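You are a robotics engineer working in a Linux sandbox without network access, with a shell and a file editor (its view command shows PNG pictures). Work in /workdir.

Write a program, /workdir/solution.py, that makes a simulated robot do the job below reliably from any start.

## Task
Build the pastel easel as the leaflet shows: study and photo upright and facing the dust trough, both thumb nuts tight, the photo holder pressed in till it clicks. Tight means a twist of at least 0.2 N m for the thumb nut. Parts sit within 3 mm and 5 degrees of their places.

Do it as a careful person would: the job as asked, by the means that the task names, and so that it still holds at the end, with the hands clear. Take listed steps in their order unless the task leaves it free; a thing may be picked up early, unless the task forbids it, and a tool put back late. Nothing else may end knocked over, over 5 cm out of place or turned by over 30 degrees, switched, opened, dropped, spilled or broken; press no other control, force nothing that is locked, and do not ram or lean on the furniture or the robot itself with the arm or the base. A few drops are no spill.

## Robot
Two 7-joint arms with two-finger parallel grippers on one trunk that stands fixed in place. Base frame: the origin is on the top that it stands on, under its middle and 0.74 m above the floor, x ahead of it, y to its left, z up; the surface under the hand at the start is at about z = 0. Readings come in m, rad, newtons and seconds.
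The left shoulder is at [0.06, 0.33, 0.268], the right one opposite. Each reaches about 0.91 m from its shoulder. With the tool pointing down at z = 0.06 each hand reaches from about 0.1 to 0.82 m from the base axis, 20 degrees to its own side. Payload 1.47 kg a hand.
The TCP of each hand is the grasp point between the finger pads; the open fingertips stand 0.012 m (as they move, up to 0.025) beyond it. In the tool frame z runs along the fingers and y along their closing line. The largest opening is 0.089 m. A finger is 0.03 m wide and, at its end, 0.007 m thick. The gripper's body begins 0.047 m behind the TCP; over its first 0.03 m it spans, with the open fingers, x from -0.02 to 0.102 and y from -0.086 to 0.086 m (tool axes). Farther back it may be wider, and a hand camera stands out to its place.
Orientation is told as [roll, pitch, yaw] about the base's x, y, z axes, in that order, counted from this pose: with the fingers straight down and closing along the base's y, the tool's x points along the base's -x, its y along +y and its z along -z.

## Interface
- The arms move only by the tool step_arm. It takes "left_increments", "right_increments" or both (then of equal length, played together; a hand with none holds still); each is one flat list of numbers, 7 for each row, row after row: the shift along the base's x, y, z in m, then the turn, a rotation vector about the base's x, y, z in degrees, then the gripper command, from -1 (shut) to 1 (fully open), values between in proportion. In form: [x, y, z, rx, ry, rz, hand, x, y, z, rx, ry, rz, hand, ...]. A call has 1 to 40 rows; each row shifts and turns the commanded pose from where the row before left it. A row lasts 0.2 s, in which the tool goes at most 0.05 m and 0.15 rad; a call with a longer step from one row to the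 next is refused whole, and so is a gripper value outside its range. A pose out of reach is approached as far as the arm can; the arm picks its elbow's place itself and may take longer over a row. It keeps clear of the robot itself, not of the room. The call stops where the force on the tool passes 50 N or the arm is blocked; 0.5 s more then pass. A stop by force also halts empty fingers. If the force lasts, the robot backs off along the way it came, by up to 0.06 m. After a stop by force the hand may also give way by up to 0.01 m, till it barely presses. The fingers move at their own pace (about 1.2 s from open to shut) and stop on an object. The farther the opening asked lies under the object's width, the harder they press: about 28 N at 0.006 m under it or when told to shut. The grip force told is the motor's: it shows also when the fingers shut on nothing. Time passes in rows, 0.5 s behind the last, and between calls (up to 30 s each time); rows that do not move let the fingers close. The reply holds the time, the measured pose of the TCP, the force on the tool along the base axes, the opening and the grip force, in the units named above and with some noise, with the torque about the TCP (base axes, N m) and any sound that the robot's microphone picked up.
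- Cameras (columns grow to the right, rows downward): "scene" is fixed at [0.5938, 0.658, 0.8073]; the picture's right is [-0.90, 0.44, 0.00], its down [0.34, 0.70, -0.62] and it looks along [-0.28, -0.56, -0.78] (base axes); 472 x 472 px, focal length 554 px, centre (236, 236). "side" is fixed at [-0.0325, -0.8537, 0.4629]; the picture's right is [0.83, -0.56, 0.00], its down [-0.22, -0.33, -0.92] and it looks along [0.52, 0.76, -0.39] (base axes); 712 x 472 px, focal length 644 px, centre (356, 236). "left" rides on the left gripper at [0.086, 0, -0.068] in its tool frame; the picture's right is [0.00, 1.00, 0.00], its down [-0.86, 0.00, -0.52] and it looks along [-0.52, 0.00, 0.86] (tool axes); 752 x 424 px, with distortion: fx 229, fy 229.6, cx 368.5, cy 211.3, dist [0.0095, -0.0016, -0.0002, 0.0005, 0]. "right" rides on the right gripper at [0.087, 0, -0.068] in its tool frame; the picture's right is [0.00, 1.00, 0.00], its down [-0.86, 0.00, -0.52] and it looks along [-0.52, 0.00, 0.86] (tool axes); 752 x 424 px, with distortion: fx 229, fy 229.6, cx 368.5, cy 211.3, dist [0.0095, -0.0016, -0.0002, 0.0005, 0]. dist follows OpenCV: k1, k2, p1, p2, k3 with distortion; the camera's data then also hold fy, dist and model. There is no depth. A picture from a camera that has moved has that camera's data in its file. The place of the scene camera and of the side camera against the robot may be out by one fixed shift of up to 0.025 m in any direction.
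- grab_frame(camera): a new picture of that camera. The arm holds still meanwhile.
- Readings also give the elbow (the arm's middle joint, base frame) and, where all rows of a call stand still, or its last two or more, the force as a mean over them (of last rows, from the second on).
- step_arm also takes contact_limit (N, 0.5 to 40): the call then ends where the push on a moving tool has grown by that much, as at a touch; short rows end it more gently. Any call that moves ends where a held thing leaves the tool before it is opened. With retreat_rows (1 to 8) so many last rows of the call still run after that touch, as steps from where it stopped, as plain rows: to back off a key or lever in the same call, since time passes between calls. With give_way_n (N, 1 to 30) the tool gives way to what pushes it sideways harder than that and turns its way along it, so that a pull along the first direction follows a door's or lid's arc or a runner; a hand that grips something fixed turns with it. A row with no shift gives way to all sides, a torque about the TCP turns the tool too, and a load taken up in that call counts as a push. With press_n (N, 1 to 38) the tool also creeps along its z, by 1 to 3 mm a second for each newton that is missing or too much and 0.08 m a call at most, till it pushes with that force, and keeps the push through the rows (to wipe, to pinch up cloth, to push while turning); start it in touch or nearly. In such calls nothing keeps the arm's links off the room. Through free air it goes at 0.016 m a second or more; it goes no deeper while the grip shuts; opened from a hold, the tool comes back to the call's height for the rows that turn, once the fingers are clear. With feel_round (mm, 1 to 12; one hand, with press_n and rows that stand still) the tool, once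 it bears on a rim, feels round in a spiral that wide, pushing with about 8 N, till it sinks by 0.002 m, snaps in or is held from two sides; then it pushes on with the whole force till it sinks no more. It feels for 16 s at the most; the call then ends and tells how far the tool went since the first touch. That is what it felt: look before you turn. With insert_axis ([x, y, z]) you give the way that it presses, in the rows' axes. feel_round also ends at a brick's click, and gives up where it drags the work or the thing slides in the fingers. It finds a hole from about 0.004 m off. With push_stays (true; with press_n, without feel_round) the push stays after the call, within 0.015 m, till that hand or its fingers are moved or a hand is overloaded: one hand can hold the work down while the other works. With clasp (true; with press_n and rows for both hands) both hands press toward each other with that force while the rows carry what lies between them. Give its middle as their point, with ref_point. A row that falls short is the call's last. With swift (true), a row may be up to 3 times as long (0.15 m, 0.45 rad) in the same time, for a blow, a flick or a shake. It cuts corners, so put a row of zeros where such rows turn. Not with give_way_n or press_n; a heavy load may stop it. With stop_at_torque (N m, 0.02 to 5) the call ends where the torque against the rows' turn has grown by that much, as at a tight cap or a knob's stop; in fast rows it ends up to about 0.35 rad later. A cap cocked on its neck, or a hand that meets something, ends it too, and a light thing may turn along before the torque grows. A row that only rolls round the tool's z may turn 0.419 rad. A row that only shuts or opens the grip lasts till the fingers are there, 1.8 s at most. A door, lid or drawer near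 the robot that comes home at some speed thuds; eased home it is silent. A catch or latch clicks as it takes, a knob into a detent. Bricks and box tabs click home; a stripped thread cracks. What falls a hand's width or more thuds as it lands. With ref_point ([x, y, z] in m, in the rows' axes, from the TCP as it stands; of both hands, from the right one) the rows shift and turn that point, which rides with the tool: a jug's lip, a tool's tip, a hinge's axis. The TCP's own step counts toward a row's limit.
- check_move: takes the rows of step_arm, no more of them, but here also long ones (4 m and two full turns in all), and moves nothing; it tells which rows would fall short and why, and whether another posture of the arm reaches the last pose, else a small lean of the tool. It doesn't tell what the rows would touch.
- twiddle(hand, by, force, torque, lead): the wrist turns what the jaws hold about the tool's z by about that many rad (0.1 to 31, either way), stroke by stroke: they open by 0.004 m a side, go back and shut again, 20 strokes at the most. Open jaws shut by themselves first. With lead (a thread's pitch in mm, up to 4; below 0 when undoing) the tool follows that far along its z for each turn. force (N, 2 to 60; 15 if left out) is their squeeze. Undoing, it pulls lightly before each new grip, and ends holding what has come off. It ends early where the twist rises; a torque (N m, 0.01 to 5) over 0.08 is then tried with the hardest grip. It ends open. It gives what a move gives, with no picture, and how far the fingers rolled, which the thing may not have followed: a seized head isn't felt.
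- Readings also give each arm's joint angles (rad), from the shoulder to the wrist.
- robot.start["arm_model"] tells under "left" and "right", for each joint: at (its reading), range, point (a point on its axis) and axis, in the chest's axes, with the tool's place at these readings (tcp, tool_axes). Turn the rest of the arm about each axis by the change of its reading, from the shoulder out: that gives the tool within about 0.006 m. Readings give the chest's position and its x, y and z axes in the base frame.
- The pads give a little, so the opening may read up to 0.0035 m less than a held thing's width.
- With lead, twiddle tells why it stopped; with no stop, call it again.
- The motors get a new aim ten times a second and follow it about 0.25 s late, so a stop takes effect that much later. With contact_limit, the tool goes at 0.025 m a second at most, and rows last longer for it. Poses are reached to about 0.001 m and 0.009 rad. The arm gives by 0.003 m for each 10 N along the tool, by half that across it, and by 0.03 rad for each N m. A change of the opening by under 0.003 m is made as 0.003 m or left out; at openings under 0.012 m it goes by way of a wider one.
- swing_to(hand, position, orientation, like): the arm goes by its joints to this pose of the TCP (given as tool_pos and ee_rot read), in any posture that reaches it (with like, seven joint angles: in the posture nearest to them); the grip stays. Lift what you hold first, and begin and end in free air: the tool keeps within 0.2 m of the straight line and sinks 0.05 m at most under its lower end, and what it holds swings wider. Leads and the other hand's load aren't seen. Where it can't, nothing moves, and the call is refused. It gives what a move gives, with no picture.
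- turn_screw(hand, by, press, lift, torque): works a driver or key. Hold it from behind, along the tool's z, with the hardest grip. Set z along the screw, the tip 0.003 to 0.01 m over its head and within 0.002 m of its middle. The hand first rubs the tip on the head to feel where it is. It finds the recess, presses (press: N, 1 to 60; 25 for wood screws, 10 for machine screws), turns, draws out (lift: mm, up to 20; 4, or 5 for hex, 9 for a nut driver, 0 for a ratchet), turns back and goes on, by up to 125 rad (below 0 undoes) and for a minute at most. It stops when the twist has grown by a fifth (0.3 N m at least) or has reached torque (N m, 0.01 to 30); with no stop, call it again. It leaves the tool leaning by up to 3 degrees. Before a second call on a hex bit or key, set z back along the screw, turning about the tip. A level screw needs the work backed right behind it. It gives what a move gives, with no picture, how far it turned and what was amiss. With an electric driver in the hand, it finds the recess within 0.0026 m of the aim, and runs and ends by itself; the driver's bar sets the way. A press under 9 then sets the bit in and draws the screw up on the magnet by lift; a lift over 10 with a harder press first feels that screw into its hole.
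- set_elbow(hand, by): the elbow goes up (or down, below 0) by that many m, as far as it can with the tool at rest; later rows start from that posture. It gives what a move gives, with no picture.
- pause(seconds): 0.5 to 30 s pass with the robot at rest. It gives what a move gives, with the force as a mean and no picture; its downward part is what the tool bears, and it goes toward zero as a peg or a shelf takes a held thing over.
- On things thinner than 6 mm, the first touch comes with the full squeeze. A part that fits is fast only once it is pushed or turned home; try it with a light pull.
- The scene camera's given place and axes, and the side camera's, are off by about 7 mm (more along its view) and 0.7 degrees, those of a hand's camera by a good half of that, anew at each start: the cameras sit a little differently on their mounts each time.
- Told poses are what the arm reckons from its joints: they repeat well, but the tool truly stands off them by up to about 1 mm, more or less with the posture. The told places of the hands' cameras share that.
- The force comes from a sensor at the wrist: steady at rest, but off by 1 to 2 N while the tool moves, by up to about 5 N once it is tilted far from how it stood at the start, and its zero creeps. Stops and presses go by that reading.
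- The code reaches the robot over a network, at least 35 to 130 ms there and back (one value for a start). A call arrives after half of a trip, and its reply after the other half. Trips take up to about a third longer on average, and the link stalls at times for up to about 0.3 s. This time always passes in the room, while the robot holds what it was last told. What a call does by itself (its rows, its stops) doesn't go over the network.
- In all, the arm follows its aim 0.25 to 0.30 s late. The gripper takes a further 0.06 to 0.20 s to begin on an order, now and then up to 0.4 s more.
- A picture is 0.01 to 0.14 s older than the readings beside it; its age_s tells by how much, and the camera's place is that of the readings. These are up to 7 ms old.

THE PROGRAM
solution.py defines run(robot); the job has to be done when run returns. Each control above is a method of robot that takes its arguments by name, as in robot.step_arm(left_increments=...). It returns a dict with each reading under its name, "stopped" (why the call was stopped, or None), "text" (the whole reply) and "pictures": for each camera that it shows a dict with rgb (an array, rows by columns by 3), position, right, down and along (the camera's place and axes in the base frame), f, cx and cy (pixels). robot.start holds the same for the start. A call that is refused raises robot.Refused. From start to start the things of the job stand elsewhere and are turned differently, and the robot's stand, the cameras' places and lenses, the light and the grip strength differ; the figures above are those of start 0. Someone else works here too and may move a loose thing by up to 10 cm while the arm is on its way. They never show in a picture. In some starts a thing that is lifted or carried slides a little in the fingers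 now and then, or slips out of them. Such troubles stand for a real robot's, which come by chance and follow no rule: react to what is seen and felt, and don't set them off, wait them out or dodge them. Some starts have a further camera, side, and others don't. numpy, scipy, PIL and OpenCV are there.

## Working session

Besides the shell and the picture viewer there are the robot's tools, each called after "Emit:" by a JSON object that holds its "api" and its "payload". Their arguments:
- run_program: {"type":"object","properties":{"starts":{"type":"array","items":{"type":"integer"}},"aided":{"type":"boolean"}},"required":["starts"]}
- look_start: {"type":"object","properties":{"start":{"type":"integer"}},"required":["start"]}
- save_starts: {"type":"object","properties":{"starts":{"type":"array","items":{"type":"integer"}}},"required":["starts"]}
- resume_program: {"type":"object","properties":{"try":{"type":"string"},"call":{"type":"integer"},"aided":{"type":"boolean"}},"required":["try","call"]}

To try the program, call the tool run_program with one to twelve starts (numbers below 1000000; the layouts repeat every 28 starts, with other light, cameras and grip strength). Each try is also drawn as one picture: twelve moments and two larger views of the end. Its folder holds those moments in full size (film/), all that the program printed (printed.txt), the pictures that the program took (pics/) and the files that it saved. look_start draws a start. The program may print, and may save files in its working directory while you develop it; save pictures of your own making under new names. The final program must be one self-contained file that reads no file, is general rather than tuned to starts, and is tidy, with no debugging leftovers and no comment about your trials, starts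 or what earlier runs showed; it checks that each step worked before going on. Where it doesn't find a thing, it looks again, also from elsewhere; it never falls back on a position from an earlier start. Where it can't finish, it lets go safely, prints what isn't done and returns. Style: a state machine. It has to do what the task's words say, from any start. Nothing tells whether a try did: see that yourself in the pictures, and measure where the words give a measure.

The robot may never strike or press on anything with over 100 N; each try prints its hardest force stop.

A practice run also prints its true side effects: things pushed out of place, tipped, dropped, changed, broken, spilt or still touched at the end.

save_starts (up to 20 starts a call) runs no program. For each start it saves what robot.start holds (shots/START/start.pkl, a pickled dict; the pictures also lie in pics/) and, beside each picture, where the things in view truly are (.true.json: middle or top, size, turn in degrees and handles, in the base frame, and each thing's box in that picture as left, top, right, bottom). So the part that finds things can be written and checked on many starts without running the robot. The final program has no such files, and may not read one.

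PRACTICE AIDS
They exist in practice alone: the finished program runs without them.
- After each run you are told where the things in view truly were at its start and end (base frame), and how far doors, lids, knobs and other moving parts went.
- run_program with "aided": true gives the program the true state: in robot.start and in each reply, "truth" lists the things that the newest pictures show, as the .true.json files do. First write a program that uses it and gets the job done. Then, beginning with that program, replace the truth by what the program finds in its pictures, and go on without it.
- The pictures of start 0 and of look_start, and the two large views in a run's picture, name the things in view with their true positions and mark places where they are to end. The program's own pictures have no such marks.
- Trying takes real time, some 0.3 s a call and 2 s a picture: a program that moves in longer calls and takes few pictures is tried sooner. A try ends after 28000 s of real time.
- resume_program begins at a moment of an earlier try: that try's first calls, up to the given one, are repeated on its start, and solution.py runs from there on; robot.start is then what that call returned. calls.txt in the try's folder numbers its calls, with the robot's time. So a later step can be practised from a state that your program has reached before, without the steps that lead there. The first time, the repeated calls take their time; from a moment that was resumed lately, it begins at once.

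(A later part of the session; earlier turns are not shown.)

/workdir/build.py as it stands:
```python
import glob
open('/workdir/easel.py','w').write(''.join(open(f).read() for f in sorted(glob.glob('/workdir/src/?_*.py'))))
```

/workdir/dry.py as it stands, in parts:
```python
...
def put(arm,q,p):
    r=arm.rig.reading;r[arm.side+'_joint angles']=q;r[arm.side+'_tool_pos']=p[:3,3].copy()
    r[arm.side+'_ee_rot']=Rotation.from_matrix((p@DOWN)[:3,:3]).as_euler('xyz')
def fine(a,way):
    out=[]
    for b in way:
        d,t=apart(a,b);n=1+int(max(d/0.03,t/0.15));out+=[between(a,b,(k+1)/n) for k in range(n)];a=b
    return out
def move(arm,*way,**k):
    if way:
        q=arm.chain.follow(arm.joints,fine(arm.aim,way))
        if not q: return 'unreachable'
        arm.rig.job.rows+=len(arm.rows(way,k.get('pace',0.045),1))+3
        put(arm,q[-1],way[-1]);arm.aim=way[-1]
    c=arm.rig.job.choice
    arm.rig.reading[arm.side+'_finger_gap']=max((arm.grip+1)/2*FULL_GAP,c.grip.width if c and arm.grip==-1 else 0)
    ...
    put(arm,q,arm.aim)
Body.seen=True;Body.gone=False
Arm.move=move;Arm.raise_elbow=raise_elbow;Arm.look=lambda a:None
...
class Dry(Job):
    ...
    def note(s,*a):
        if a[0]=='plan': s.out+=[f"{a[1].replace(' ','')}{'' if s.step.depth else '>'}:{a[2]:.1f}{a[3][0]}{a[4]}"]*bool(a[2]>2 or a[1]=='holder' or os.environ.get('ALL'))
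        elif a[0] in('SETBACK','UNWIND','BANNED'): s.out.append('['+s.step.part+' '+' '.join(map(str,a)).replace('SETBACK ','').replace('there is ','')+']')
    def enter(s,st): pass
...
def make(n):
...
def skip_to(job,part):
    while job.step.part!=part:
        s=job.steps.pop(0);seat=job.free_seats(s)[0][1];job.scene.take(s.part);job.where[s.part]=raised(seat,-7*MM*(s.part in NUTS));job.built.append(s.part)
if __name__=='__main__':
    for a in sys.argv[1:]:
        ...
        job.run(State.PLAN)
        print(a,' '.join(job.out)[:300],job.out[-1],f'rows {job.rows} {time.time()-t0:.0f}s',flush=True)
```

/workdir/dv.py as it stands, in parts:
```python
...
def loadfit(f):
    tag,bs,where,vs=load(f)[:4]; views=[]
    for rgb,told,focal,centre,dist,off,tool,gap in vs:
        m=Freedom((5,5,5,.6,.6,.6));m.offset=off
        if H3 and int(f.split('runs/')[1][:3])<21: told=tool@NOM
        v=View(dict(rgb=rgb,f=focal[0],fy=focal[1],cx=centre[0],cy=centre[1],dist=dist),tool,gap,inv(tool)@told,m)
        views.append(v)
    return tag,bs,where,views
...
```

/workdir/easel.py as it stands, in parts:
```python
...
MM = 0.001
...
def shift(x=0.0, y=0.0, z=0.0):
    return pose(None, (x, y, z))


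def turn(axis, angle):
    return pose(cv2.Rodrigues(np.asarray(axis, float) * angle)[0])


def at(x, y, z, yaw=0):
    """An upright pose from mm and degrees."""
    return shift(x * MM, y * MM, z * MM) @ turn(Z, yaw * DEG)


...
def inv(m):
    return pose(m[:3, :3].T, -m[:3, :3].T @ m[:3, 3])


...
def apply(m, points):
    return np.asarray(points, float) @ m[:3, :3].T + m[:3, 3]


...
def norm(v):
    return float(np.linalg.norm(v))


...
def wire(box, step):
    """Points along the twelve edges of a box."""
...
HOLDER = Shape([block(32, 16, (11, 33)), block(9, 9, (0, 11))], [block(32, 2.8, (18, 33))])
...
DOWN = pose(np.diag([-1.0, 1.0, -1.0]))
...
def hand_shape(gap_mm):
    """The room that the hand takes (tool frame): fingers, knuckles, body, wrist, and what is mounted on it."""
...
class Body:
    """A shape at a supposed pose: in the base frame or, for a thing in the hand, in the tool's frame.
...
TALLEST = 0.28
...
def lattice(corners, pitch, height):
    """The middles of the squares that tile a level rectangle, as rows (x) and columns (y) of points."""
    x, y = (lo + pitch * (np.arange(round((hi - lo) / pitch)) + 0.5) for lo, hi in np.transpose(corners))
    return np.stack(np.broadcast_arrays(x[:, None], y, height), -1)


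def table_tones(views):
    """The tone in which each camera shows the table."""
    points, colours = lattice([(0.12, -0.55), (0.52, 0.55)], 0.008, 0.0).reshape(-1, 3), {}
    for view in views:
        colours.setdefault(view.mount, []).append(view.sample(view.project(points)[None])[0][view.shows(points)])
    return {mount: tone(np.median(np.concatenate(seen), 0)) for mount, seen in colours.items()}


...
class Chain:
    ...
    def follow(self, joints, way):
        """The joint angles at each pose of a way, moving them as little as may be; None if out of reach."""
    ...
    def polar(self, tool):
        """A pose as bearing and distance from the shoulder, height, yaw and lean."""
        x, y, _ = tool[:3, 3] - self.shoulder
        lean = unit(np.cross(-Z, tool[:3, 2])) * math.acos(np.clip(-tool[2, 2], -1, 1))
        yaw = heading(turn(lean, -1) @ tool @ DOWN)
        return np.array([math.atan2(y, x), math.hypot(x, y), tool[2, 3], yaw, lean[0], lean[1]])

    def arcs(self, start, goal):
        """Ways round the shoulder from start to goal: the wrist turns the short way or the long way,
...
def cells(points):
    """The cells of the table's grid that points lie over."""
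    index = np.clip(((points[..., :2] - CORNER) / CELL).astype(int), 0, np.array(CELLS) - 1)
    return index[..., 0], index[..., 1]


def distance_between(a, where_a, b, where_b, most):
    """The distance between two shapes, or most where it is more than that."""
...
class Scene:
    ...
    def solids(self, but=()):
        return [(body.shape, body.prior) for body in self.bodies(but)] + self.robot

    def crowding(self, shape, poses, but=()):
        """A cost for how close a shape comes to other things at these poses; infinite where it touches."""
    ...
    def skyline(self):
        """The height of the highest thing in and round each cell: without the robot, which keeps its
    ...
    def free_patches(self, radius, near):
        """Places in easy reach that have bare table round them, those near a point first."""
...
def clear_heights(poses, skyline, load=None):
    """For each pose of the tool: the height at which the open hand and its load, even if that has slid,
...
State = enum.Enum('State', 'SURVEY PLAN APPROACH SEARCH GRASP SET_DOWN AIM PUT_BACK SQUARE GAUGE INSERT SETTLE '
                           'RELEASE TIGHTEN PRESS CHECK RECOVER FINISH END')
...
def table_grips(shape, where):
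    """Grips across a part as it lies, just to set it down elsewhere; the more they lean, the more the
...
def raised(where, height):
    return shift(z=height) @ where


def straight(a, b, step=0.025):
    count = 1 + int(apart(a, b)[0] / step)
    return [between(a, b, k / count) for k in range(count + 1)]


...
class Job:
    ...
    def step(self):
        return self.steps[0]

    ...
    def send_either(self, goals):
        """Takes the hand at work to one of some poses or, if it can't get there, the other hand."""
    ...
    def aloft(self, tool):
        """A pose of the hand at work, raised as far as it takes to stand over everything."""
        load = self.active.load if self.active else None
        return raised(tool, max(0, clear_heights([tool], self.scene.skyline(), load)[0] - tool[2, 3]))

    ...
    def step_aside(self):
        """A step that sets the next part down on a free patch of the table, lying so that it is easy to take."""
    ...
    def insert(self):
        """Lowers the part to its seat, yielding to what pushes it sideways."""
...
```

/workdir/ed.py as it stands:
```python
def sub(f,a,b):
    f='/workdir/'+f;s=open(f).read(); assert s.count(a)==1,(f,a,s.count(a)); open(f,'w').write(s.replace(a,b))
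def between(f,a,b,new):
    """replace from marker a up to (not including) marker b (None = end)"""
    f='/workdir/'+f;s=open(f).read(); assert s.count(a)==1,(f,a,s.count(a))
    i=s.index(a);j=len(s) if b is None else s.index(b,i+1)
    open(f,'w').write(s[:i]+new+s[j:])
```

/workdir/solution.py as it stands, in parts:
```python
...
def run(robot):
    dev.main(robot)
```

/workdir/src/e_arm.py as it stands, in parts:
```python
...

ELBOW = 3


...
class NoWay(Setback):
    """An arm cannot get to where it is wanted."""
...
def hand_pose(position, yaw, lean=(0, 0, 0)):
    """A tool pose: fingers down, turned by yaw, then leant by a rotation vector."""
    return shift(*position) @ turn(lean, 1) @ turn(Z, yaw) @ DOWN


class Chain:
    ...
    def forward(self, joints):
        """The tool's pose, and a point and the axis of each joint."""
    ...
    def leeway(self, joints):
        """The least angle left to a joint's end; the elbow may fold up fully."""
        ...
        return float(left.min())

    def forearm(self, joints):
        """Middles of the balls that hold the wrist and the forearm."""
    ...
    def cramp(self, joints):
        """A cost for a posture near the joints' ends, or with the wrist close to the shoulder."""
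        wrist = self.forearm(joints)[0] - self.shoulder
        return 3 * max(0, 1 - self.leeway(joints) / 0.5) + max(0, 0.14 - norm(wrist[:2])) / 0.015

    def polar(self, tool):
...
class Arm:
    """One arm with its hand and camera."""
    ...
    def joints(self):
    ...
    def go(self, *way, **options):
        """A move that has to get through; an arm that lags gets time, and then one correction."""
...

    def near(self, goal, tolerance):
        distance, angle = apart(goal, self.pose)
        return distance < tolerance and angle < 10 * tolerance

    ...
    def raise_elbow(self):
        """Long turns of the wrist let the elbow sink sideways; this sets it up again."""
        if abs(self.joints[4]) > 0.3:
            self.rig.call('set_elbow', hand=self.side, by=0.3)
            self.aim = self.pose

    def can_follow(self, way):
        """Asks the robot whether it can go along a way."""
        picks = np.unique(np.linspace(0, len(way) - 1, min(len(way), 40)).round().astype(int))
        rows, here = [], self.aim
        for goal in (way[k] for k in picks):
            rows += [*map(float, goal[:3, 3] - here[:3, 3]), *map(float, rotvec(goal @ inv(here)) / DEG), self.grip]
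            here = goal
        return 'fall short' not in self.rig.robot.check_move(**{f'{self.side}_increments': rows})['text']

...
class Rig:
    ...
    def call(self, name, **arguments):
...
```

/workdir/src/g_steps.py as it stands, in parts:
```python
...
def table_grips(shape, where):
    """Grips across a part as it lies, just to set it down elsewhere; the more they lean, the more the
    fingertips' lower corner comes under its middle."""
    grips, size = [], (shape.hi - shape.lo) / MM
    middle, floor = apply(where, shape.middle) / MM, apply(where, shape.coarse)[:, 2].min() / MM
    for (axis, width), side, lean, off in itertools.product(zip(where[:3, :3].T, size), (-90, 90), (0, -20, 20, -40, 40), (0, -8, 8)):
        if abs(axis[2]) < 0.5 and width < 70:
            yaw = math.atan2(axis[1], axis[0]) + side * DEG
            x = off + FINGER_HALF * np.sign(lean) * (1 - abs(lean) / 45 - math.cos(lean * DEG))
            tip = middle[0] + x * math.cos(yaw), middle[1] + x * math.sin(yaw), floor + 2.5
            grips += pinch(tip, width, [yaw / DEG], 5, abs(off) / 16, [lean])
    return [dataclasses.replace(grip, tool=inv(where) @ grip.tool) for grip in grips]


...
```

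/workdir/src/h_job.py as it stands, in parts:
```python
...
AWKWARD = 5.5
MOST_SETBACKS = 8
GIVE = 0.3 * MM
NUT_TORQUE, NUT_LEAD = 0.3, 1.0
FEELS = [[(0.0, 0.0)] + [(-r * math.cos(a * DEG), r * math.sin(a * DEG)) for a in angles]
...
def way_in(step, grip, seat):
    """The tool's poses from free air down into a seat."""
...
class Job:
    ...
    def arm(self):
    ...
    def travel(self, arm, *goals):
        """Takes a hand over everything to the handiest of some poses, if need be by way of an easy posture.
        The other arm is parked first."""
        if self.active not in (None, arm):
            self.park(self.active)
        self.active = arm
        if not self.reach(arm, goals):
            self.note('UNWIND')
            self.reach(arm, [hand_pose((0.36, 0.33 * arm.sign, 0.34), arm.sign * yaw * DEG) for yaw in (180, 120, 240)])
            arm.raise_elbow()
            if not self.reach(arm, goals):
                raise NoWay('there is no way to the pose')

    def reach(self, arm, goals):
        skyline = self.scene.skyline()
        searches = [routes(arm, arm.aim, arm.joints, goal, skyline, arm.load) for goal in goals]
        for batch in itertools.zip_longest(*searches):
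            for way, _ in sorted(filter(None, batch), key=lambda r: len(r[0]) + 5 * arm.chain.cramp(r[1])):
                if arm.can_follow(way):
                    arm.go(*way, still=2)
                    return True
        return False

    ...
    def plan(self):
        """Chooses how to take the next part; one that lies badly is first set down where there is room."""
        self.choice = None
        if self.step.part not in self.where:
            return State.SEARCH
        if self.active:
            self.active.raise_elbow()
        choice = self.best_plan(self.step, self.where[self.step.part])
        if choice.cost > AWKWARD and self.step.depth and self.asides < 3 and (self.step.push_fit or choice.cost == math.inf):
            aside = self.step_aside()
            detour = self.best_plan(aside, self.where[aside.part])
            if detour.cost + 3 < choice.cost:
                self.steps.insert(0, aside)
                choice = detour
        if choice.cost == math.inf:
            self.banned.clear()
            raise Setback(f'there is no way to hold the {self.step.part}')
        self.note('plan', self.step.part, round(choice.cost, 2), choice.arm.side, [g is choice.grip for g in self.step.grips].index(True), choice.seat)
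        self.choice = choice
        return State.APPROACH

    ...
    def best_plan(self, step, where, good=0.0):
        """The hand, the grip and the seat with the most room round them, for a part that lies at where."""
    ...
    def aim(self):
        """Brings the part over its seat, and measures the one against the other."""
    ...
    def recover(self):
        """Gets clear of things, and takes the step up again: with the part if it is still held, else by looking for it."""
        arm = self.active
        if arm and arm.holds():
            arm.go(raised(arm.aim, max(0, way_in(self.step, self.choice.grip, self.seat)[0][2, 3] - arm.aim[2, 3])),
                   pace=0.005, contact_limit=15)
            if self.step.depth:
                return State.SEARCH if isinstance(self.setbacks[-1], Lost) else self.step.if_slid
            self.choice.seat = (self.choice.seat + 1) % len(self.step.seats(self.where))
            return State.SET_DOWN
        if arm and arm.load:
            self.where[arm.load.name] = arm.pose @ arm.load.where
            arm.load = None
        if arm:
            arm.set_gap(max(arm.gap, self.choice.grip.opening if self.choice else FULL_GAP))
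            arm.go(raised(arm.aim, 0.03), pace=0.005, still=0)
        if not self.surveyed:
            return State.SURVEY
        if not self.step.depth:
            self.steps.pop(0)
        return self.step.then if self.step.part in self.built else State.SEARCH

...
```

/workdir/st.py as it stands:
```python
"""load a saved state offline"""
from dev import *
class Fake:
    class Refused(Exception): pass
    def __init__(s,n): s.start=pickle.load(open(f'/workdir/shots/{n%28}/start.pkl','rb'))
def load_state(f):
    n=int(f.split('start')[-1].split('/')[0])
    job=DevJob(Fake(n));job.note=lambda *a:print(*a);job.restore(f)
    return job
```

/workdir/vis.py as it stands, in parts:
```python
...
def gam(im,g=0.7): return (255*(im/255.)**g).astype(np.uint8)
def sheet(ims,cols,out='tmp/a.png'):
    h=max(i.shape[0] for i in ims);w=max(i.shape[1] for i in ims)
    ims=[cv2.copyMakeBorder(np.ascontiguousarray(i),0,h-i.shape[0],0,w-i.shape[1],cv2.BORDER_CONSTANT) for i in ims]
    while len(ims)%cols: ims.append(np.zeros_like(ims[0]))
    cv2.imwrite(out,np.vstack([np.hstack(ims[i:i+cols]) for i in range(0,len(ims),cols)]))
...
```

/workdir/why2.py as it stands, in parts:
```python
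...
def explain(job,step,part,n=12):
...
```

```bash
cd /workdir && cat > tmp/d12.py <<'E'
import sys;sys.path.insert(0,'/workdir')
from dry import *
job=make(int(sys.argv[1]))
def enter(st):
    if job.steps and job.step.part=='holder' and len(job.setbacks)<2: print(st.name,job.active.side,job.active.joints,job.active.aim[:3,3],np.round(job.active.chain.polar(job.active.aim)[3:]/DEG))
job.enter=enter
job.run(State.PLAN);print(job.rig.left.chain.limits.T, fmt(job.where['base']))
E
python tmp/d12.py 12
cat > tmp/d16.py <<'E'
import sys;sys.path.insert(0,'/workdir')
from dry import *
from why2 import explain
job=make(int(sys.argv[1]));skip_to(job,'holder');print(fmt(job.where['holder']),fmt(job.where['stand']),fmt(job.where['base']))
explain(job,job.step,'holder')
m=apply(job.where['holder'],HOLDER.middle)
print('patches',[p.round(2) for p in itertools.islice(job.scene.free_patches(HOLDER.radius,m),3)])
a=job.step_aside();print('spots',[x[:2,3].round(2) for x in a.seats(0)])
os.environ['NS']='1';explain(job,a,'holder',60)
E
python tmp/d16.py 16 | cut -c1-150 | head -90
```

```text
PLAN left [ 1.123 -0.042 -0.222  1.824 -0.01   1.359  1.825] [ 0.353 -0.035  0.32 ] [-127.    0.   -0.]
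APPROACH left [ 1.123 -0.042 -0.222  1.824 -0.01   1.359  1.825] [ 0.353 -0.035  0.32 ] [-127.    0.   -0.]
GRASP left [ 0.007 -1.367  1.193  3.121 -1.832 -0.595  2.973] [0.235 0.175 0.08 ] [173.  -5. -45.]
AIM left [-0.049 -1.625  1.443  3.158 -1.524 -0.854  2.892] [0.235 0.175 0.06 ] [173.  -5. -45.]
INSERT left [-1.503 -0.266  1.842  2.188 -1.842 -0.997 -1.972] [ 0.352 -0.033  0.24 ] [-87. -45.  -2.]
RELEASE left [-1.551 -0.302  1.886  2.226 -1.778 -1.003 -2.049] [ 0.352 -0.033  0.223] [-87. -45.  -2.]
PRESS left [-1.305 -0.115  1.675  2.075 -2.081 -0.976 -1.732] [ 0.352 -0.019  0.291] [-87. -45.  -2.]
CHECK left [-1.659 -0.892  1.84   1.171 -2.293 -1.625 -1.134] [ 0.354 -0.055  0.264] [-87.   0.  -0.]
RECOVER left [-0.824 -0.132  0.732  1.823 -3.05  -1.415 -2.206] [0.36 0.33 0.34] [-120.    0.   -0.]
[[-3.054 -2.025 -3.054 -0.052 -3.054 -1.658 -3.054]
 [ 3.054  2.059  3.054  3.159  3.054  3.107  3.054]] [351.8 -20.1   0. ] [  -0.      0.   -177.17]
[203.4 457.7   8. ] [ 90.   0. -84.] [292.2 378.4   0. ] [  0.    -0.   -91.46] [267.5  85.3  -0. ] [-0.    0.   18.56]
0 pick inf colL:1 table:-4
1 pick 1.3 colL:1
   seat 0 rail:3 ['1.8/0.0 1.3/0.0 1.2/0.0', 'nofetch']
   seat 1 rail:3 ['nocarry', 'nofetch']
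2 pick 0.9 colL:4
   seat 0 rail:2 ['nofetch', 'nofetch']
   seat 1 rail:2 ['nofetch', 'nofetch']
3 pick 0.9 colL:4
   seat 0 rail:2 ['nofetch', 'nofetch']
   seat 1 rail:2 ['nofetch', 'nofetch']
patches [array([0.48, 0.53]), array([ 0.37, -0.07]), array([ 0.23, -0.14])]
spots [array([0.49, 0.53]), array([0.48, 0.51]), array([ 0.38, -0.07]), array([ 0.36, -0.06]), array([ 0.24, -0.13]), array([ 0.21, -0.14])]
0 pick inf stand:-3 fork 1:3 fork 2:-2
1 pick inf stand:-11 fork 1:-5 fork 2:-7
2 pick 1.7 stand:5 fork 1:4 fork 2:6
   seat 0  ['nofetch', 'nofetch']
3 pick inf stand:-3 fork 1:-15 fork 2:-7
4 pick inf stand:-8 fork 1:-15 fork 2:-9
5 pick inf stand:4 fork 1:-11 fork 2:-7
6 pick inf stand:-6
7 pick inf stand:-12
8 pick 1.2 stand:1 colL:8
   seat 0  ['nofetch', 'nofetch']
9 pick inf stand:-8 fork 1:-20 fork 2:-8
10 pick inf stand:-8 fork 1:-20 fork 2:-8
11 pick inf stand:-8 fork 1:-20 fork 2:-8
12 pick inf stand:-3 colL:3
13 pick inf stand:-4 colL:4
14 pick inf stand:0 colL:2
15 pick inf stand:-3 fork 2:4
16 pick 0.8 stand:5
   seat 0  ['nofetch', 'nofetch']
17 pick inf stand:-11 fork 1:1 fork 2:-4
18 pick inf stand:-6
19 pick 1.2 stand:1 colL:8
   seat 0  ['nofetch', 'nofetch']
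20 pick inf stand:-12
21 pick inf stand:-3 fork 1:-13 fork 2:-7
22 pick inf stand:4 fork 1:-5 fork 2:-7
23 pick inf stand:-8 fork 1:-13 fork 2:-9
24 pick inf stand:-3 colL:3
25 pick inf stand:0 colL:2
26 pick inf stand:-4 colL:4
27 pick inf stand:-5 fork 1:-20 fork 2:-8
28 pick inf stand:-0 fork 1:-20 fork 2:-8
29 pick inf stand:-6 fork 1:-20 fork 2:-8
30 pick inf stand:-11 fork 1:-10
31 pick inf stand:-11 fork 1:-11 fork 2:8
32 pick inf stand:-11 fork 1:-10
33 pick inf stand:-11 fork 1:-11 fork 2:-7
34 pick inf stand:-11 fork 1:-11 fork 2:-14
35 pick inf stand:-11 fork 1:-10 fork 2:1
36 pick inf stand:-12 fork 1:-9
37 pick inf stand:-12 fork 1:-9
38 pick inf stand:-12 fork 1:-4
39 pick inf stand:-13 fork 1:-10 fork 2:-20
40 pick inf stand:-13 fork 1:-8 fork 2:-19
41 pick inf stand:-13 fork 1:-11 fork 2:-19
42 pick inf stand:-12 fork 1:-5
43 pick inf stand:-13 fork 1:-9
44 pick inf stand:-11 fork 1:-2
45 pick inf stand:-11 fork 1:-10
46 pick inf stand:-11 fork 1:-10
47 pick inf stand:-11 fork 1:-11
48 pick inf stand:-12 fork 1:-9
49 pick inf stand:-12 fork 1:-4
50 pick inf stand:-12 fork 1:-9
51 pick inf stand:-11 fork 1:-11 fork 2:-1
52 pick inf stand:-11 fork 1:-10 fork 2:7
53 pick inf stand:-11 fork 1:-11 fork 2:-8
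54 pick inf stand:-12 fork 1:-5
55 pick inf stand:-11 fork 1:-2
56 pick inf stand:-13 fork 1:-9
57 pick inf stand:-12 fork 1:-10 fork 2:-20
58 pick inf stand:-12 fork 1:-11 fork 2:-17
59 pick inf stand:-12 fork 1:-8 fork 2:-19
```

```bash
cd /workdir && cat > tmp/topmap.py <<'E'
import sys;sys.path.insert(0,'/workdir')
from dry import *
ims=[]
for n in map(int,sys.argv[1:]):
    job=make(n);skip_to(job,'holder');sc=job.scene;S=600
    im=np.full((int(.7*S),int(1.0*S),3),255,np.uint8)
    def px(p): return np.stack([(0.75-p[...,1])*S,(0.7-p[...,0])*S],-1).round().astype(np.int32)
    g=lattice([CORNER,CORNER+CELL*np.array(CELLS)],CELL,0.0)
    for p,h,b in zip(g.reshape(-1,3),sc.clutter.ravel(),sc.bare.ravel()):
        if h>0 or not b: u=px(p);cv2.rectangle(im,tuple(u-3),tuple(u+3),(int(255-h*900),)*2+(255,) if h>0 else (235,235,235),-1)
    for nm,(sh,w) in sorted(zip(list(sc.where)+['t','c','c'],sc.solids()),key=lambda x:x[1][1][2,3]):
        for b in sh.hull: cv2.polylines(im,[cv2.convexHull(px(apply(w,wire(b,1))))],True,(0,0,255) if nm=='holder' else (0,0,0),1)
    cv2.putText(im,str(n),(5,20),0,.7,(255,0,0),2);ims.append(im)
while len(ims)%3: ims.append(ims[0]*0)
cv2.imwrite('tmp/a.png',np.vstack([np.hstack(ims[i:i+3]) for i in range(0,len(ims),3)]))
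E
python tmp/topmap.py 16 12 24 26 21 13 7 8 17
```

```text
(no output)
```

View /workdir/tmp/a.png

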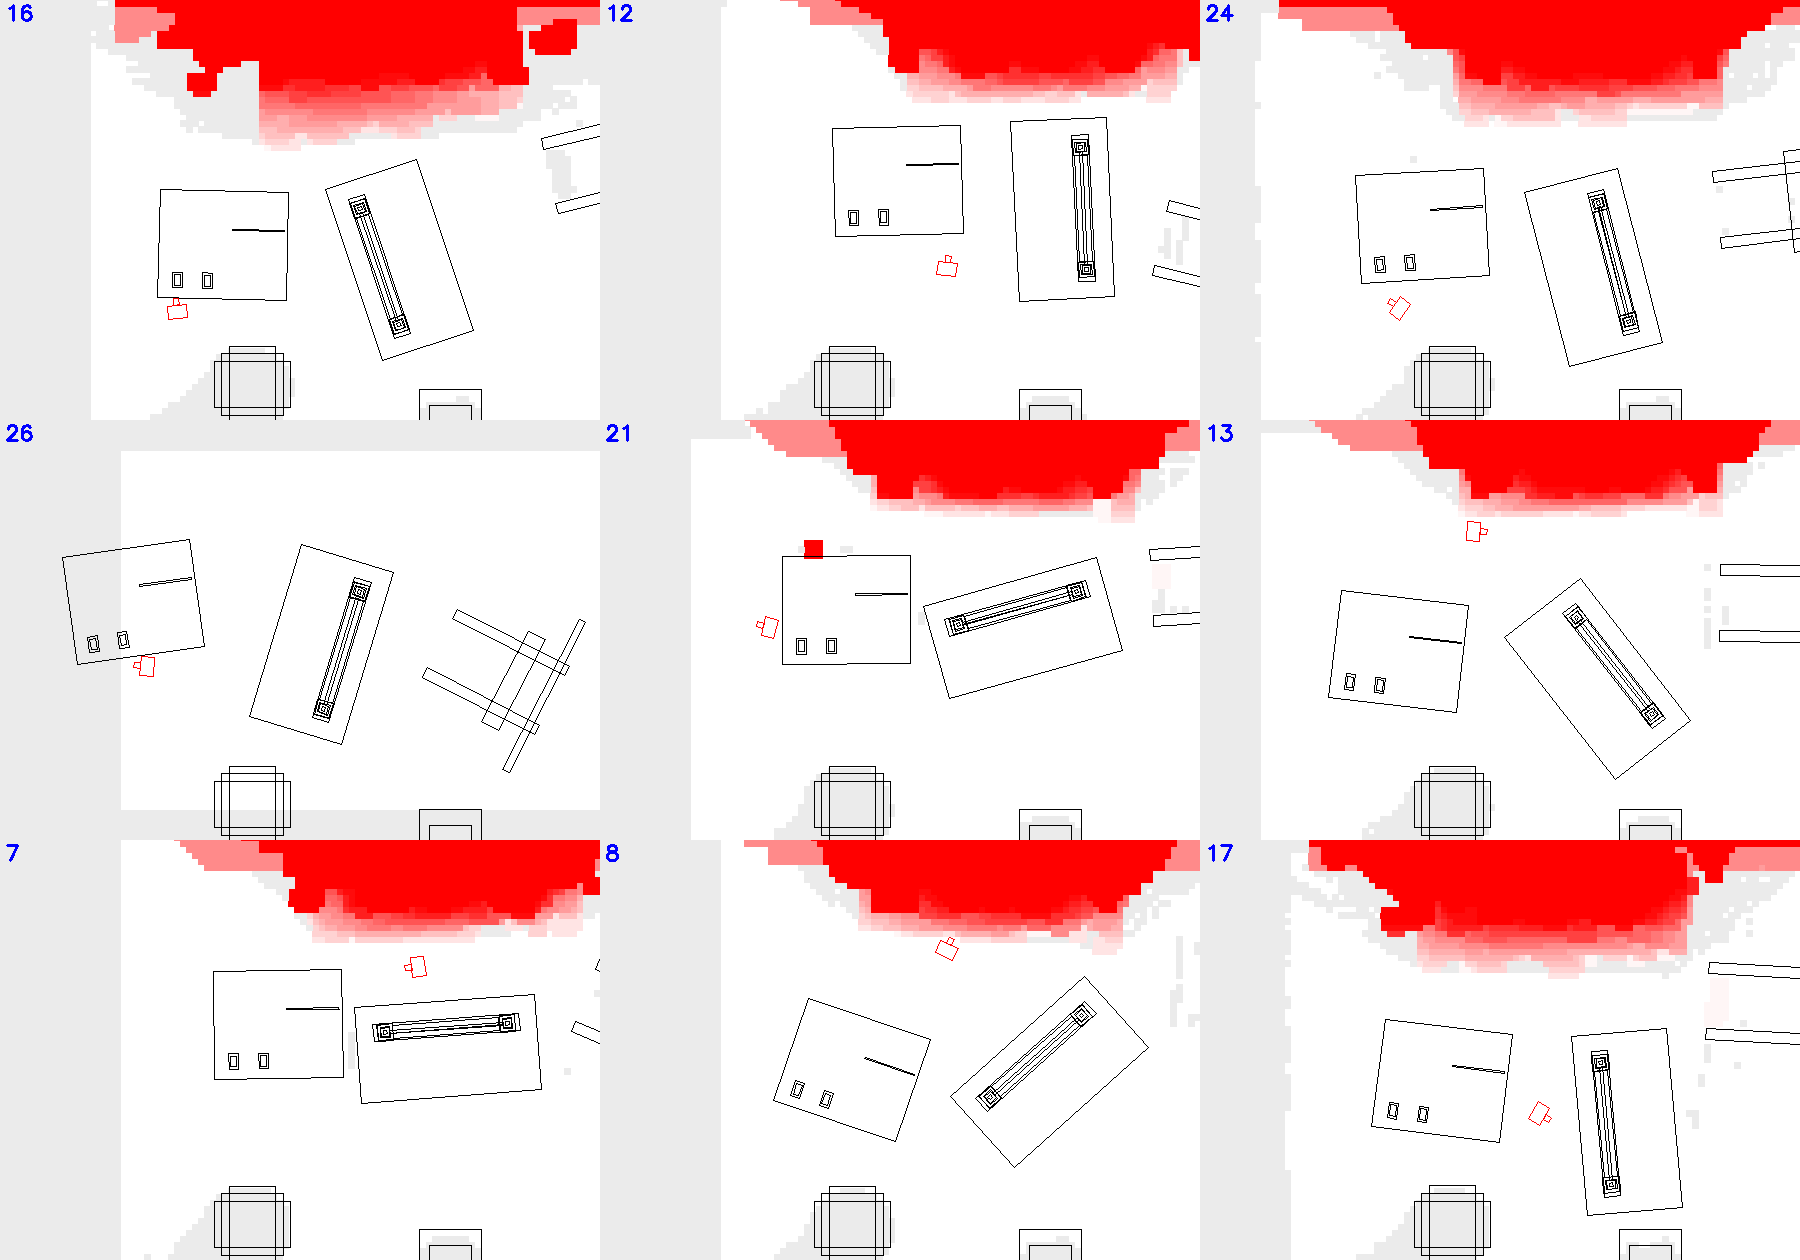

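```bash
cd /workdir && cat > tmp/d16b.py <<'E'
import sys;sys.path.insert(0,'/workdir')
from dry import *
job=make(16);skip_to(job,'holder');arm=job.rig.left;sc=job.scene
w=job.where['holder'];gs=table_grips(HOLDER,w)
for i,g in enumerate(gs):
    pick=w@g.tool;c=sc.crowding(hand_shape(round(g.opening/MM)),straight(raised(pick,.2),pick),['holder'])
    if c==math.inf: continue
    pol=arm.chain.polar(pick);print(i,round(c,1),g.width,pol[:3],np.round(pol[3:]/DEG))
    for arc in arm.chain.arcs(arm.aim,pick):
        need=clear_heights(arc,sc.skyline());need=maximum_filter(need,3);need=np.minimum(np.maximum.accumulate(need),np.maximum.accumulate(need[::-1])[::-1])
        way=[shift(z=max(0,z-p[2,3]))@p for p,z in zip(arc,need)]+[pick]
        q=arm.joints
        for k,p in enumerate(way):
            r=arm.chain.follow(q,[p])
            if not r: print('    fail',k,len(way),p[:3,3],q);break
            q=r[0]
E
python tmp/d16b.py
```

```text
2 1.7 0.032 [0.809 0.173 0.027] [-174.   -0.    0.]
    fail 12 13 [0.179 0.455 0.027] [-0.294 -1.309 -0.658  3.12  -0.655  1.326 -0.204]
    fail 26 46 [0.243 0.563 0.163] [-0.553 -0.544 -0.346  2.686 -0.213  0.983  3.048]
    fail 20 21 [0.179 0.455 0.027] [-0.242 -1.345 -0.712  3.113 -0.708  1.367 -0.157]
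    fail 35 54 [0.347 0.532 0.125] [ 0.983  1.337 -1.874  2.468  1.191  1.57   2.946]
8 1.2 0.032 [0.819 0.171 0.031] [-174.    2.  -20.]
    fail 11 13 [0.177 0.455 0.113] [-0.336 -2.012 -1.22   3.159 -1.146  1.695 -0.176]
    fail 28 48 [0.239 0.558 0.16 ] [-0.704 -0.683 -0.317  2.835 -0.059  0.83   2.964]
    fail 17 21 [0.237 0.455 0.118] [-0.107 -1.365 -0.99   3.159 -0.998  1.007  0.014]
    fail 37 56 [0.343 0.528 0.124] [ 1.113  1.251 -1.933  2.663  1.352  1.427  2.937]
16 0.8 0.032 [0.809 0.173 0.027] [ 6. -0.  0.]
    fail 22 23 [0.179 0.455 0.027] [-0.672 -1.154 -0.195  3.157 -0.198  1.14   2.579]
    fail 25 27 [0.179 0.455 0.114] [ 0.04  -1.514 -0.954  3.041 -0.954  1.572 -2.943]
    fail 30 31 [0.179 0.455 0.027] [ 1.672  1.421 -2.341  3.099  0.797  1.451  1.807]
    fail 32 35 [0.209 0.455 0.114] [ 0.188 -1.127 -0.889  2.976 -0.846  1.234 -2.981]
19 1.2 0.032 [0.819 0.171 0.031] [  6.   2. -20.]
    fail 22 26 [0.191 0.476 0.114] [-0.426 -1.613 -1.072  3.159 -0.979  1.314  2.463]
    fail 25 29 [0.19  0.474 0.114] [-0.373 -1.808 -1.168  3.159 -1.088  1.5   -3.011]
    fail 31 34 [0.207 0.455 0.118] [ 1.461  1.83  -2.174  3.159  1.319  1.813  1.639]
    fail 32 37 [0.267 0.455 0.118] [ 0.068 -1.16  -0.995  3.085 -1.031  0.845 -2.99 ]
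```

```bash
cd /workdir && cat > /tmp/p5.py <<'E'
from ed import *
sub('src/e_arm.py',"ELBOW = 3\n","ELBOW, FOREARM, WRIST = 3, 4, 5\nEASY_POSTURE = [0.0, -0.5, 0.0, 1.9, 0.0, 1.1, 0.0]\n")
sub('src/e_arm.py','''        """A cost for a posture near the joints' ends, or with the wrist close to the shoulder."""
        wrist = self.forearm(joints)[0] - self.shoulder
        return 3 * max(0, 1 - self.leeway(joints) / 0.5) + max(0, 0.14 - norm(wrist[:2])) / 0.015
''','''        """A cost for a posture near the joints' ends, or with the wrist bent backward or close to the shoulder."""
        wrist = self.forearm(joints)[0] - self.shoulder
        return (3 * max(0, 1 - self.leeway(joints) / 0.5) + max(0, 0.14 - norm(wrist[:2])) / 0.015
                + max(0, -joints[WRIST]))
''')
sub('src/e_arm.py',"        if abs(self.joints[4]) > 0.3:","        if abs(self.joints[FOREARM]) > 0.3:")
sub('src/e_arm.py','''    def can_follow(self, way):''','''    def swing(self, goal):
        """Goes by the joints to a pose, in the easy posture."""
        angles = Rotation.from_matrix((goal @ DOWN)[:3, :3]).as_euler('xyz')
        self.rig.call('swing_to', hand=self.side, position=goal[:3, 3].tolist(), orientation=angles.tolist(), like=EASY_POSTURE)
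        self.aim = self.pose

    def can_follow(self, way):''')
between('src/h_job.py',"            self.note('UNWIND')\n","    def reach(self",'''            self.unwind(arm)
            if not self.reach(arm, goals):
                raise NoWay('there is no way to the pose')

    def unwind(self, arm):
        """Takes a hand high over the table, where its arm can swing into the easy posture."""
        self.note('UNWIND', arm.joints)
        home = hand_pose((0.38, 0.33 * arm.sign, SWING_HEIGHT), math.pi)
        if not self.reach(arm, [home]):
            arm.try_to(raised(arm.aim, max(0, SWING_HEIGHT - arm.aim[2, 3])))
        if arm.aim[2, 3] < TALLEST + 0.06:
            raise NoWay(f'the {arm.side} arm cannot rise')
        if norm(arm.joints - EASY_POSTURE) > 0.4:
            arm.swing(home)
        self.note('   unwound', arm.joints)

''')
sub('src/e_arm.py','''    def near(self, goal, tolerance):''','''    def try_to(self, goal, **options):
        """Goes as far toward a pose as the arm gets."""
        self.move(goal, still=2, **options)
        if not self.near(goal, 3 * MM):
            self.aim = self.pose

    def near(self, goal, tolerance):''')
sub('src/h_job.py',"MOST_SETBACKS = 8\n","MOST_SETBACKS = 8\nSWING_HEIGHT = 0.45\n")
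sub('src/h_job.py','''        choice = self.best_plan(self.step, self.where[self.step.part])
        if choice.cost > AWKWARD and self.step.depth''','''        choice = self.best_plan(self.step, self.where[self.step.part])
        if choice.cost > AWKWARD and self.active:
            self.unwind(self.active)
            choice = self.best_plan(self.step, self.where[self.step.part])
        if choice.cost > AWKWARD and self.step.depth''')
sub('src/h_job.py','''            arm.go(raised(arm.aim, max(0, way_in(self.step, self.choice.grip, self.seat)[0][2, 3] - arm.aim[2, 3])),
                   pace=0.005, contact_limit=15)
''','''            arm.try_to(raised(arm.aim, max(0, way_in(self.step, self.choice.grip, self.seat)[0][2, 3] - arm.aim[2, 3])),
                       pace=0.005, contact_limit=15)
''')
sub('src/h_job.py',"            arm.go(raised(arm.aim, 0.03), pace=0.005, still=0)\n        if not self.surveyed","            arm.try_to(raised(arm.aim, 0.03), pace=0.005)\n        if not self.surveyed")
sub('src/g_steps.py',"itertools.product(zip(where[:3, :3].T, size), (-90, 90), (0, -20, 20, -40, 40), (0, -8, 8)):","itertools.product(zip(where[:3, :3].T, size), (-90, 90), leans, (0, -7, 7, -14, 14)):")
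sub('src/g_steps.py',"    grips, size = [], (shape.hi - shape.lo) / MM\n","    grips, size, leans = [], (shape.hi - shape.lo) / MM, (0, -6, 6, -20, 20, -40, 40)\n")
sub('src/g_steps.py',"5, abs(off) / 16, [lean])","5, (off / 11) ** 2, [lean])")
sub('dry.py',"Body.seen=True","""def swing(arm,goal):
    q=np.array(EASY_POSTURE);q=arm.chain.follow(q,fine(arm.chain.forward(q)[0],[goal]))[-1];put(arm,q,goal);arm.aim=goal;arm.rig.job.out.append('swing')
Arm.swing=swing
Body.seen=True""")
sub('dry.py',"' '.join(map(str,a)).replace","' '.join(map(str,a[:1] if a[0]=='UNWIND' else a)).replace")
E
python /tmp/p5.py && python build.py && python - <<'E'
from dry import *
job=make(0)
for a in job.rig.arms:
    home=hand_pose((0.38,0.33*a.sign,0.45),math.pi);print(fmt(a.chain.forward(np.array(EASY_POSTURE))[0]));swing(a,home);print(a.joints)
E
python dry.py 12 16 | cut -c1-330
```

```text
[498.4 330.1 532.7] [-180.    -36.75    0.02]
[ 0.    -0.44  -0.     1.819  0.     1.762 -0.   ]
[ 498.6 -329.9  532.7] [180.   -36.76   0.03]
[-0.    -0.441 -0.     1.82   0.     1.763  0.   ]
12 holder:5.0r1 trough:2.8r1 DONE DONE rows 2746 6s
16 nut1:2.7l14 [holder UNWIND] swing holder>:3.0l46 holder:1.3l1 trough:2.6r1 DONE DONE rows 2701 12s
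```

```bash
cd /workdir && sed -i 's/^EASY_POSTURE = .*/EASY_POSTURE = [0.0, -0.44, 0.0, 1.82, 0.0, 1.76, 0.0]/' src/e_arm.py && python build.py && cat > mc.py <<'E'
"""mc.py seed count: dry run of the holder step for randomly moved holders"""
from dry import *
def case(seed):
    rng=np.random.default_rng(seed);n=int(rng.choice([k for k in range(28) if os.path.exists(f'tmp/surv{k}.pkl')]));job=make(n);skip_to(job,'holder');job.steps[:]=job.steps[:1];w=job.where['holder']
    for _ in range(200):
        d=rng.uniform(.04,.1);a=rng.uniform(0,6.3);m=shift(*w[:3,3]);p=shift(d*np.cos(a),d*np.sin(a))@m@turn(Z,rng.uniform(-.6,.6))@inv(m)@w
        pts=apply(p,HOLDER.coarse)
        if min(distance_between(HOLDER,p,*s,0.02) for s in job.scene.solids(['holder']))>0.005 and job.scene.clutter[cells(pts)].max()==0 and norm(p[:2,3]-(0.06,0.33))>0.16 and norm(p[:2,3])>.16 and p[0,3]>.12: break
    job.where['holder']=p
    frame=job.where['base']@at(0,15,320);job.send_either([job.aloft(frame@at(0,0,0,yaw)@DOWN) for yaw in(90,50,130)]);job.out=[]
    return n,job
if __name__=='__main__':
  for seed in range(int(sys.argv[1]),int(sys.argv[2])):
    n,job=case(seed);p=job.where['holder'];t0=time.time();job.run(State.PLAN)
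    print(seed,n,p[:2,3].round(2),' '.join(job.out).replace('holder','')[:150],job.out[-1][:6],f'{time.time()-t0:.0f}s',flush=True)
E
(timeout 550 python mc.py 0 30 > tmp/s1.txt 2>&1 & timeout 550 python mc.py 30 60 > tmp/s2.txt 2>&1; wait); cat tmp/s1.txt tmp/s2.txt | sed 's/DONE DONE//'
```

```text
0 20 [0.42 0.08] :1.6l2  0s
1 11 [0.18 0.21] :1.7l1  0s
2 20 [0.39 0.02] [ UNWIND] swing >:0.7r35 :1.6r3  5s
3 19 [0.49 0.04] :1.9l1  0s
4 17 [0.3  0.16] [ UNWIND] swing >:0.9l71 :2.3r3  5s
5 16 [0.17 0.49] [ UNWIND] swing >:0.4l35 :1.6l1  5s
6 11 [0.18 0.16] [ UNWIND] swing >:0.2l0 :1.5r3 [ UNWIND] swing  5s
7 22 [0.52 0.39] :2.0l3  0s
8 17 [0.19 0.14] :0.9l1  0s
9 10 [0.47 0.29] [ UNWIND] swing >:0.2l0 :1.4l3  4s
10 18 [0.22 0.43] :1.0l1  0s
11 3 [0.22 0.21] [ UNWIND] swing >:0.2l0 :1.5l1  6s
12 15 [0.26 0.45] [ UNWIND] swing >:0.3l70 :1.5l2  4s
13 21 [0.41 0.54] [ UNWIND] >:0.2l35 :1.5l2  4s
14 3 [0.26 0.2 ] :3.8l2  0s
15 22 [0.48 0.4 ] [ UNWIND] swing >:1.1l106 :1.0l1  4s
16 13 [0.5  0.22] [ UNWIND] swing >:1.9l86 :2.7l1  5s
17 18 [0.23 0.29] [ UNWIND] swing >:1.1l80 :1.6l2  3s
18 21 [0.34 0.57] :3.7l3 [ BANNED] [ UNWIND] swing >:0.1l0 :1.5l3  5s
19 14 [0.5  0.07] [ UNWIND] >:2.3l105 :1.6r3 [ UNWIND]  5s
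20 21 [0.41 0.54] :1.7l3  0s
21 6 [0.38 0.4 ] :1.6l2  0s
22 18 [0.22 0.41] :0.9l1  0s
23 0 [0.41 0.51] :1.7l3  0s
24 8 [0.48 0.13] :1.9l1  0s
25 12 [0.28 0.21] [ UNWIND] swing >:0.1l0 :1.2l1  5s
26 20 [0.29 0.04] :3.1l1  1s
27 0 [0.4  0.49] :2.2l3  0s
28 16 [0.18 0.5 ] [ UNWIND] swing >:1.0l106 :1.9l1 [ BANNED] :3.9l2 [ BANNED] :1.6l3  4s
29 22 [0.58 0.34] :3.9l1 [ BANNED] :3.9l3  1s
30 2 [0.45 0.57] :1.6l1  0s
31 13 [0.49 0.23] [ UNWIND] swing >:3.6l135 :1.6r2  5s
32 21 [0.31 0.54] :2.1l2  0s
33 21 [0.31 0.55] [ UNWIND] >:0.2l0 :1.6l2  4s
34 1 [0.27 0.55] :1.1l1  0s
35 2 [0.46 0.51] :2.0l1  0s
36 8 [0.46 0.16] :2.0l3  0s
37 3 [0.35 0.29] [ UNWIND] swing >:0.7l105 :1.7l2  4s
38 5 [0.52 0.04] :1.5l3  0s
39 24 [0.22 0.36] [ UNWIND] swing >:3.4l56 :1.0l1  4s
40 13 [0.47 0.24] :1.0l1  0s
41 16 [0.15 0.53] :1.7l3  1s
42 2 [0.44 0.48] :2.1l3 [ BANNED] :2.0l3 [ BANNED] :2.3l1  1s
43 12 [0.29 0.24] [ UNWIND] swing >:0.2l35 :1.5l2  5s
Traceback (most recent call last):
  File "/workdir/mc.py", line 14, in <module>
    n,job=case(seed);p=job.where['holder'];t0=time.time();job.run(State.PLAN)
                                                          ~~~~~~~^^^^^^^^^^^^
  File "/workdir/easel.py", line 1349, in run
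    state = getattr(self, state.name.lower())()
  File "/workdir/easel.py", line 1948, in finish
    self.park(arm)
    ~~~~~~~~~^^^^^
  File "/workdir/easel.py", line 1422, in park
    self.travel(arm, *(hand_pose((0.3, 0.74 * arm.sign, 0.36), arm.sign * yaw * DEG) for yaw in (200, 290)))
    ~~~~~~~~~~~^^^^^^^^^^^^^^^^^^^^^^^^^^^^^^^^^^^^^^^^^^^^^^^^^^^^^^^^^^^^^^^^^^^^^^^^^^^^^^^^^^^^^^^^^^^^^
  File "/workdir/easel.py", line 1386, in travel
    self.unwind(arm)
    ~~~~~~~~~~~^^^^^
  File "/workdir/easel.py", line 1392, in unwind
    self.note('UNWIND', arm.joints)
    ~~~~~~~~~^^^^^^^^^^^^^^^^^^^^^^
  File "/workdir/dry.py", line 45, in note
    elif a[0] in('SETBACK','UNWIND','BANNED'): s.out.append('['+s.step.part+' '+' '.join(map(str,a[:1] if a[0]=='UNWIND' else a)).replace('SETBACK ','').replace('there is ','')+']')
                                                                ^^^^^^
  File "/workdir/easel.py", line 1367, in step
    return self.steps[0]
           ~~~~~~~~~~^^^
IndexError: list index out of range
```

```bash
cd /workdir && sed -i "s/s.out.append('\['+s.step.part+' '/s.out.append('['+(s.step.part if s.steps else '')+' '/" dry.py && cat > tmp/tt.py <<'E'
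import sys;sys.path.insert(0,'/workdir')
from dev import *
from dv import loadfit
import glob,re
for s in (12,13,14,16,18,21):
    d=f'runs/020_start{s}';sv=loadfit(d+'/fits/001.pkl')[3];L=[v for v in sv[:9]]
    for v in L: v.mount=L[0].mount
    t0=list(table_tones(L).values())[0];o=[]
    for f in sorted(glob.glob(d+'/fits/*.pkl')):
        tag,bs,where,views=loadfit(f)
        if tag in(['holder'],['post 1'],['fork 1']) and len(views)==2 and views[0].tool[1,3]>0.05:
            for v in views: v.mount=L[0].mount
            o.append(f'{f[-7:-4]}{tag[0]}{np.round(list(table_tones(views).values())[0]-t0,2)}')
    print(s,t0,*o[:5])
E
python tmp/tt.py
```

```text
12 [ 0.162 -0.16   4.688] 013post 1[-0.    0.01 -0.  ] 070holder[-0.05  0.01 -0.08] 071holder[-0.04 -0.03 -0.06] 089fork 1[-0.06 -0.01 -0.02]
13 [ 0.118 -0.12   4.82 ] 013post 1[-0.01  0.02  0.1 ] 060holder[-0.01 -0.01  0.05] 080fork 1[-0.1   0.01  0.04]
14 [ 0.158 -0.179  4.691] 013post 1[-0.    0.01  0.08] 055holder[-0.09  0.02 -0.03] 073fork 1[-0.07  0.02 -0.04]
16 [ 0.073 -0.127  4.473] 016post 1[-0.   -0.01 -0.02]
18 [ 0.101 -0.122  4.592] 013post 1[-0.    0.01  0.11]
21 [ 0.144 -0.202  4.505] 013post 1[-0.01  0.01 -0.01]
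```

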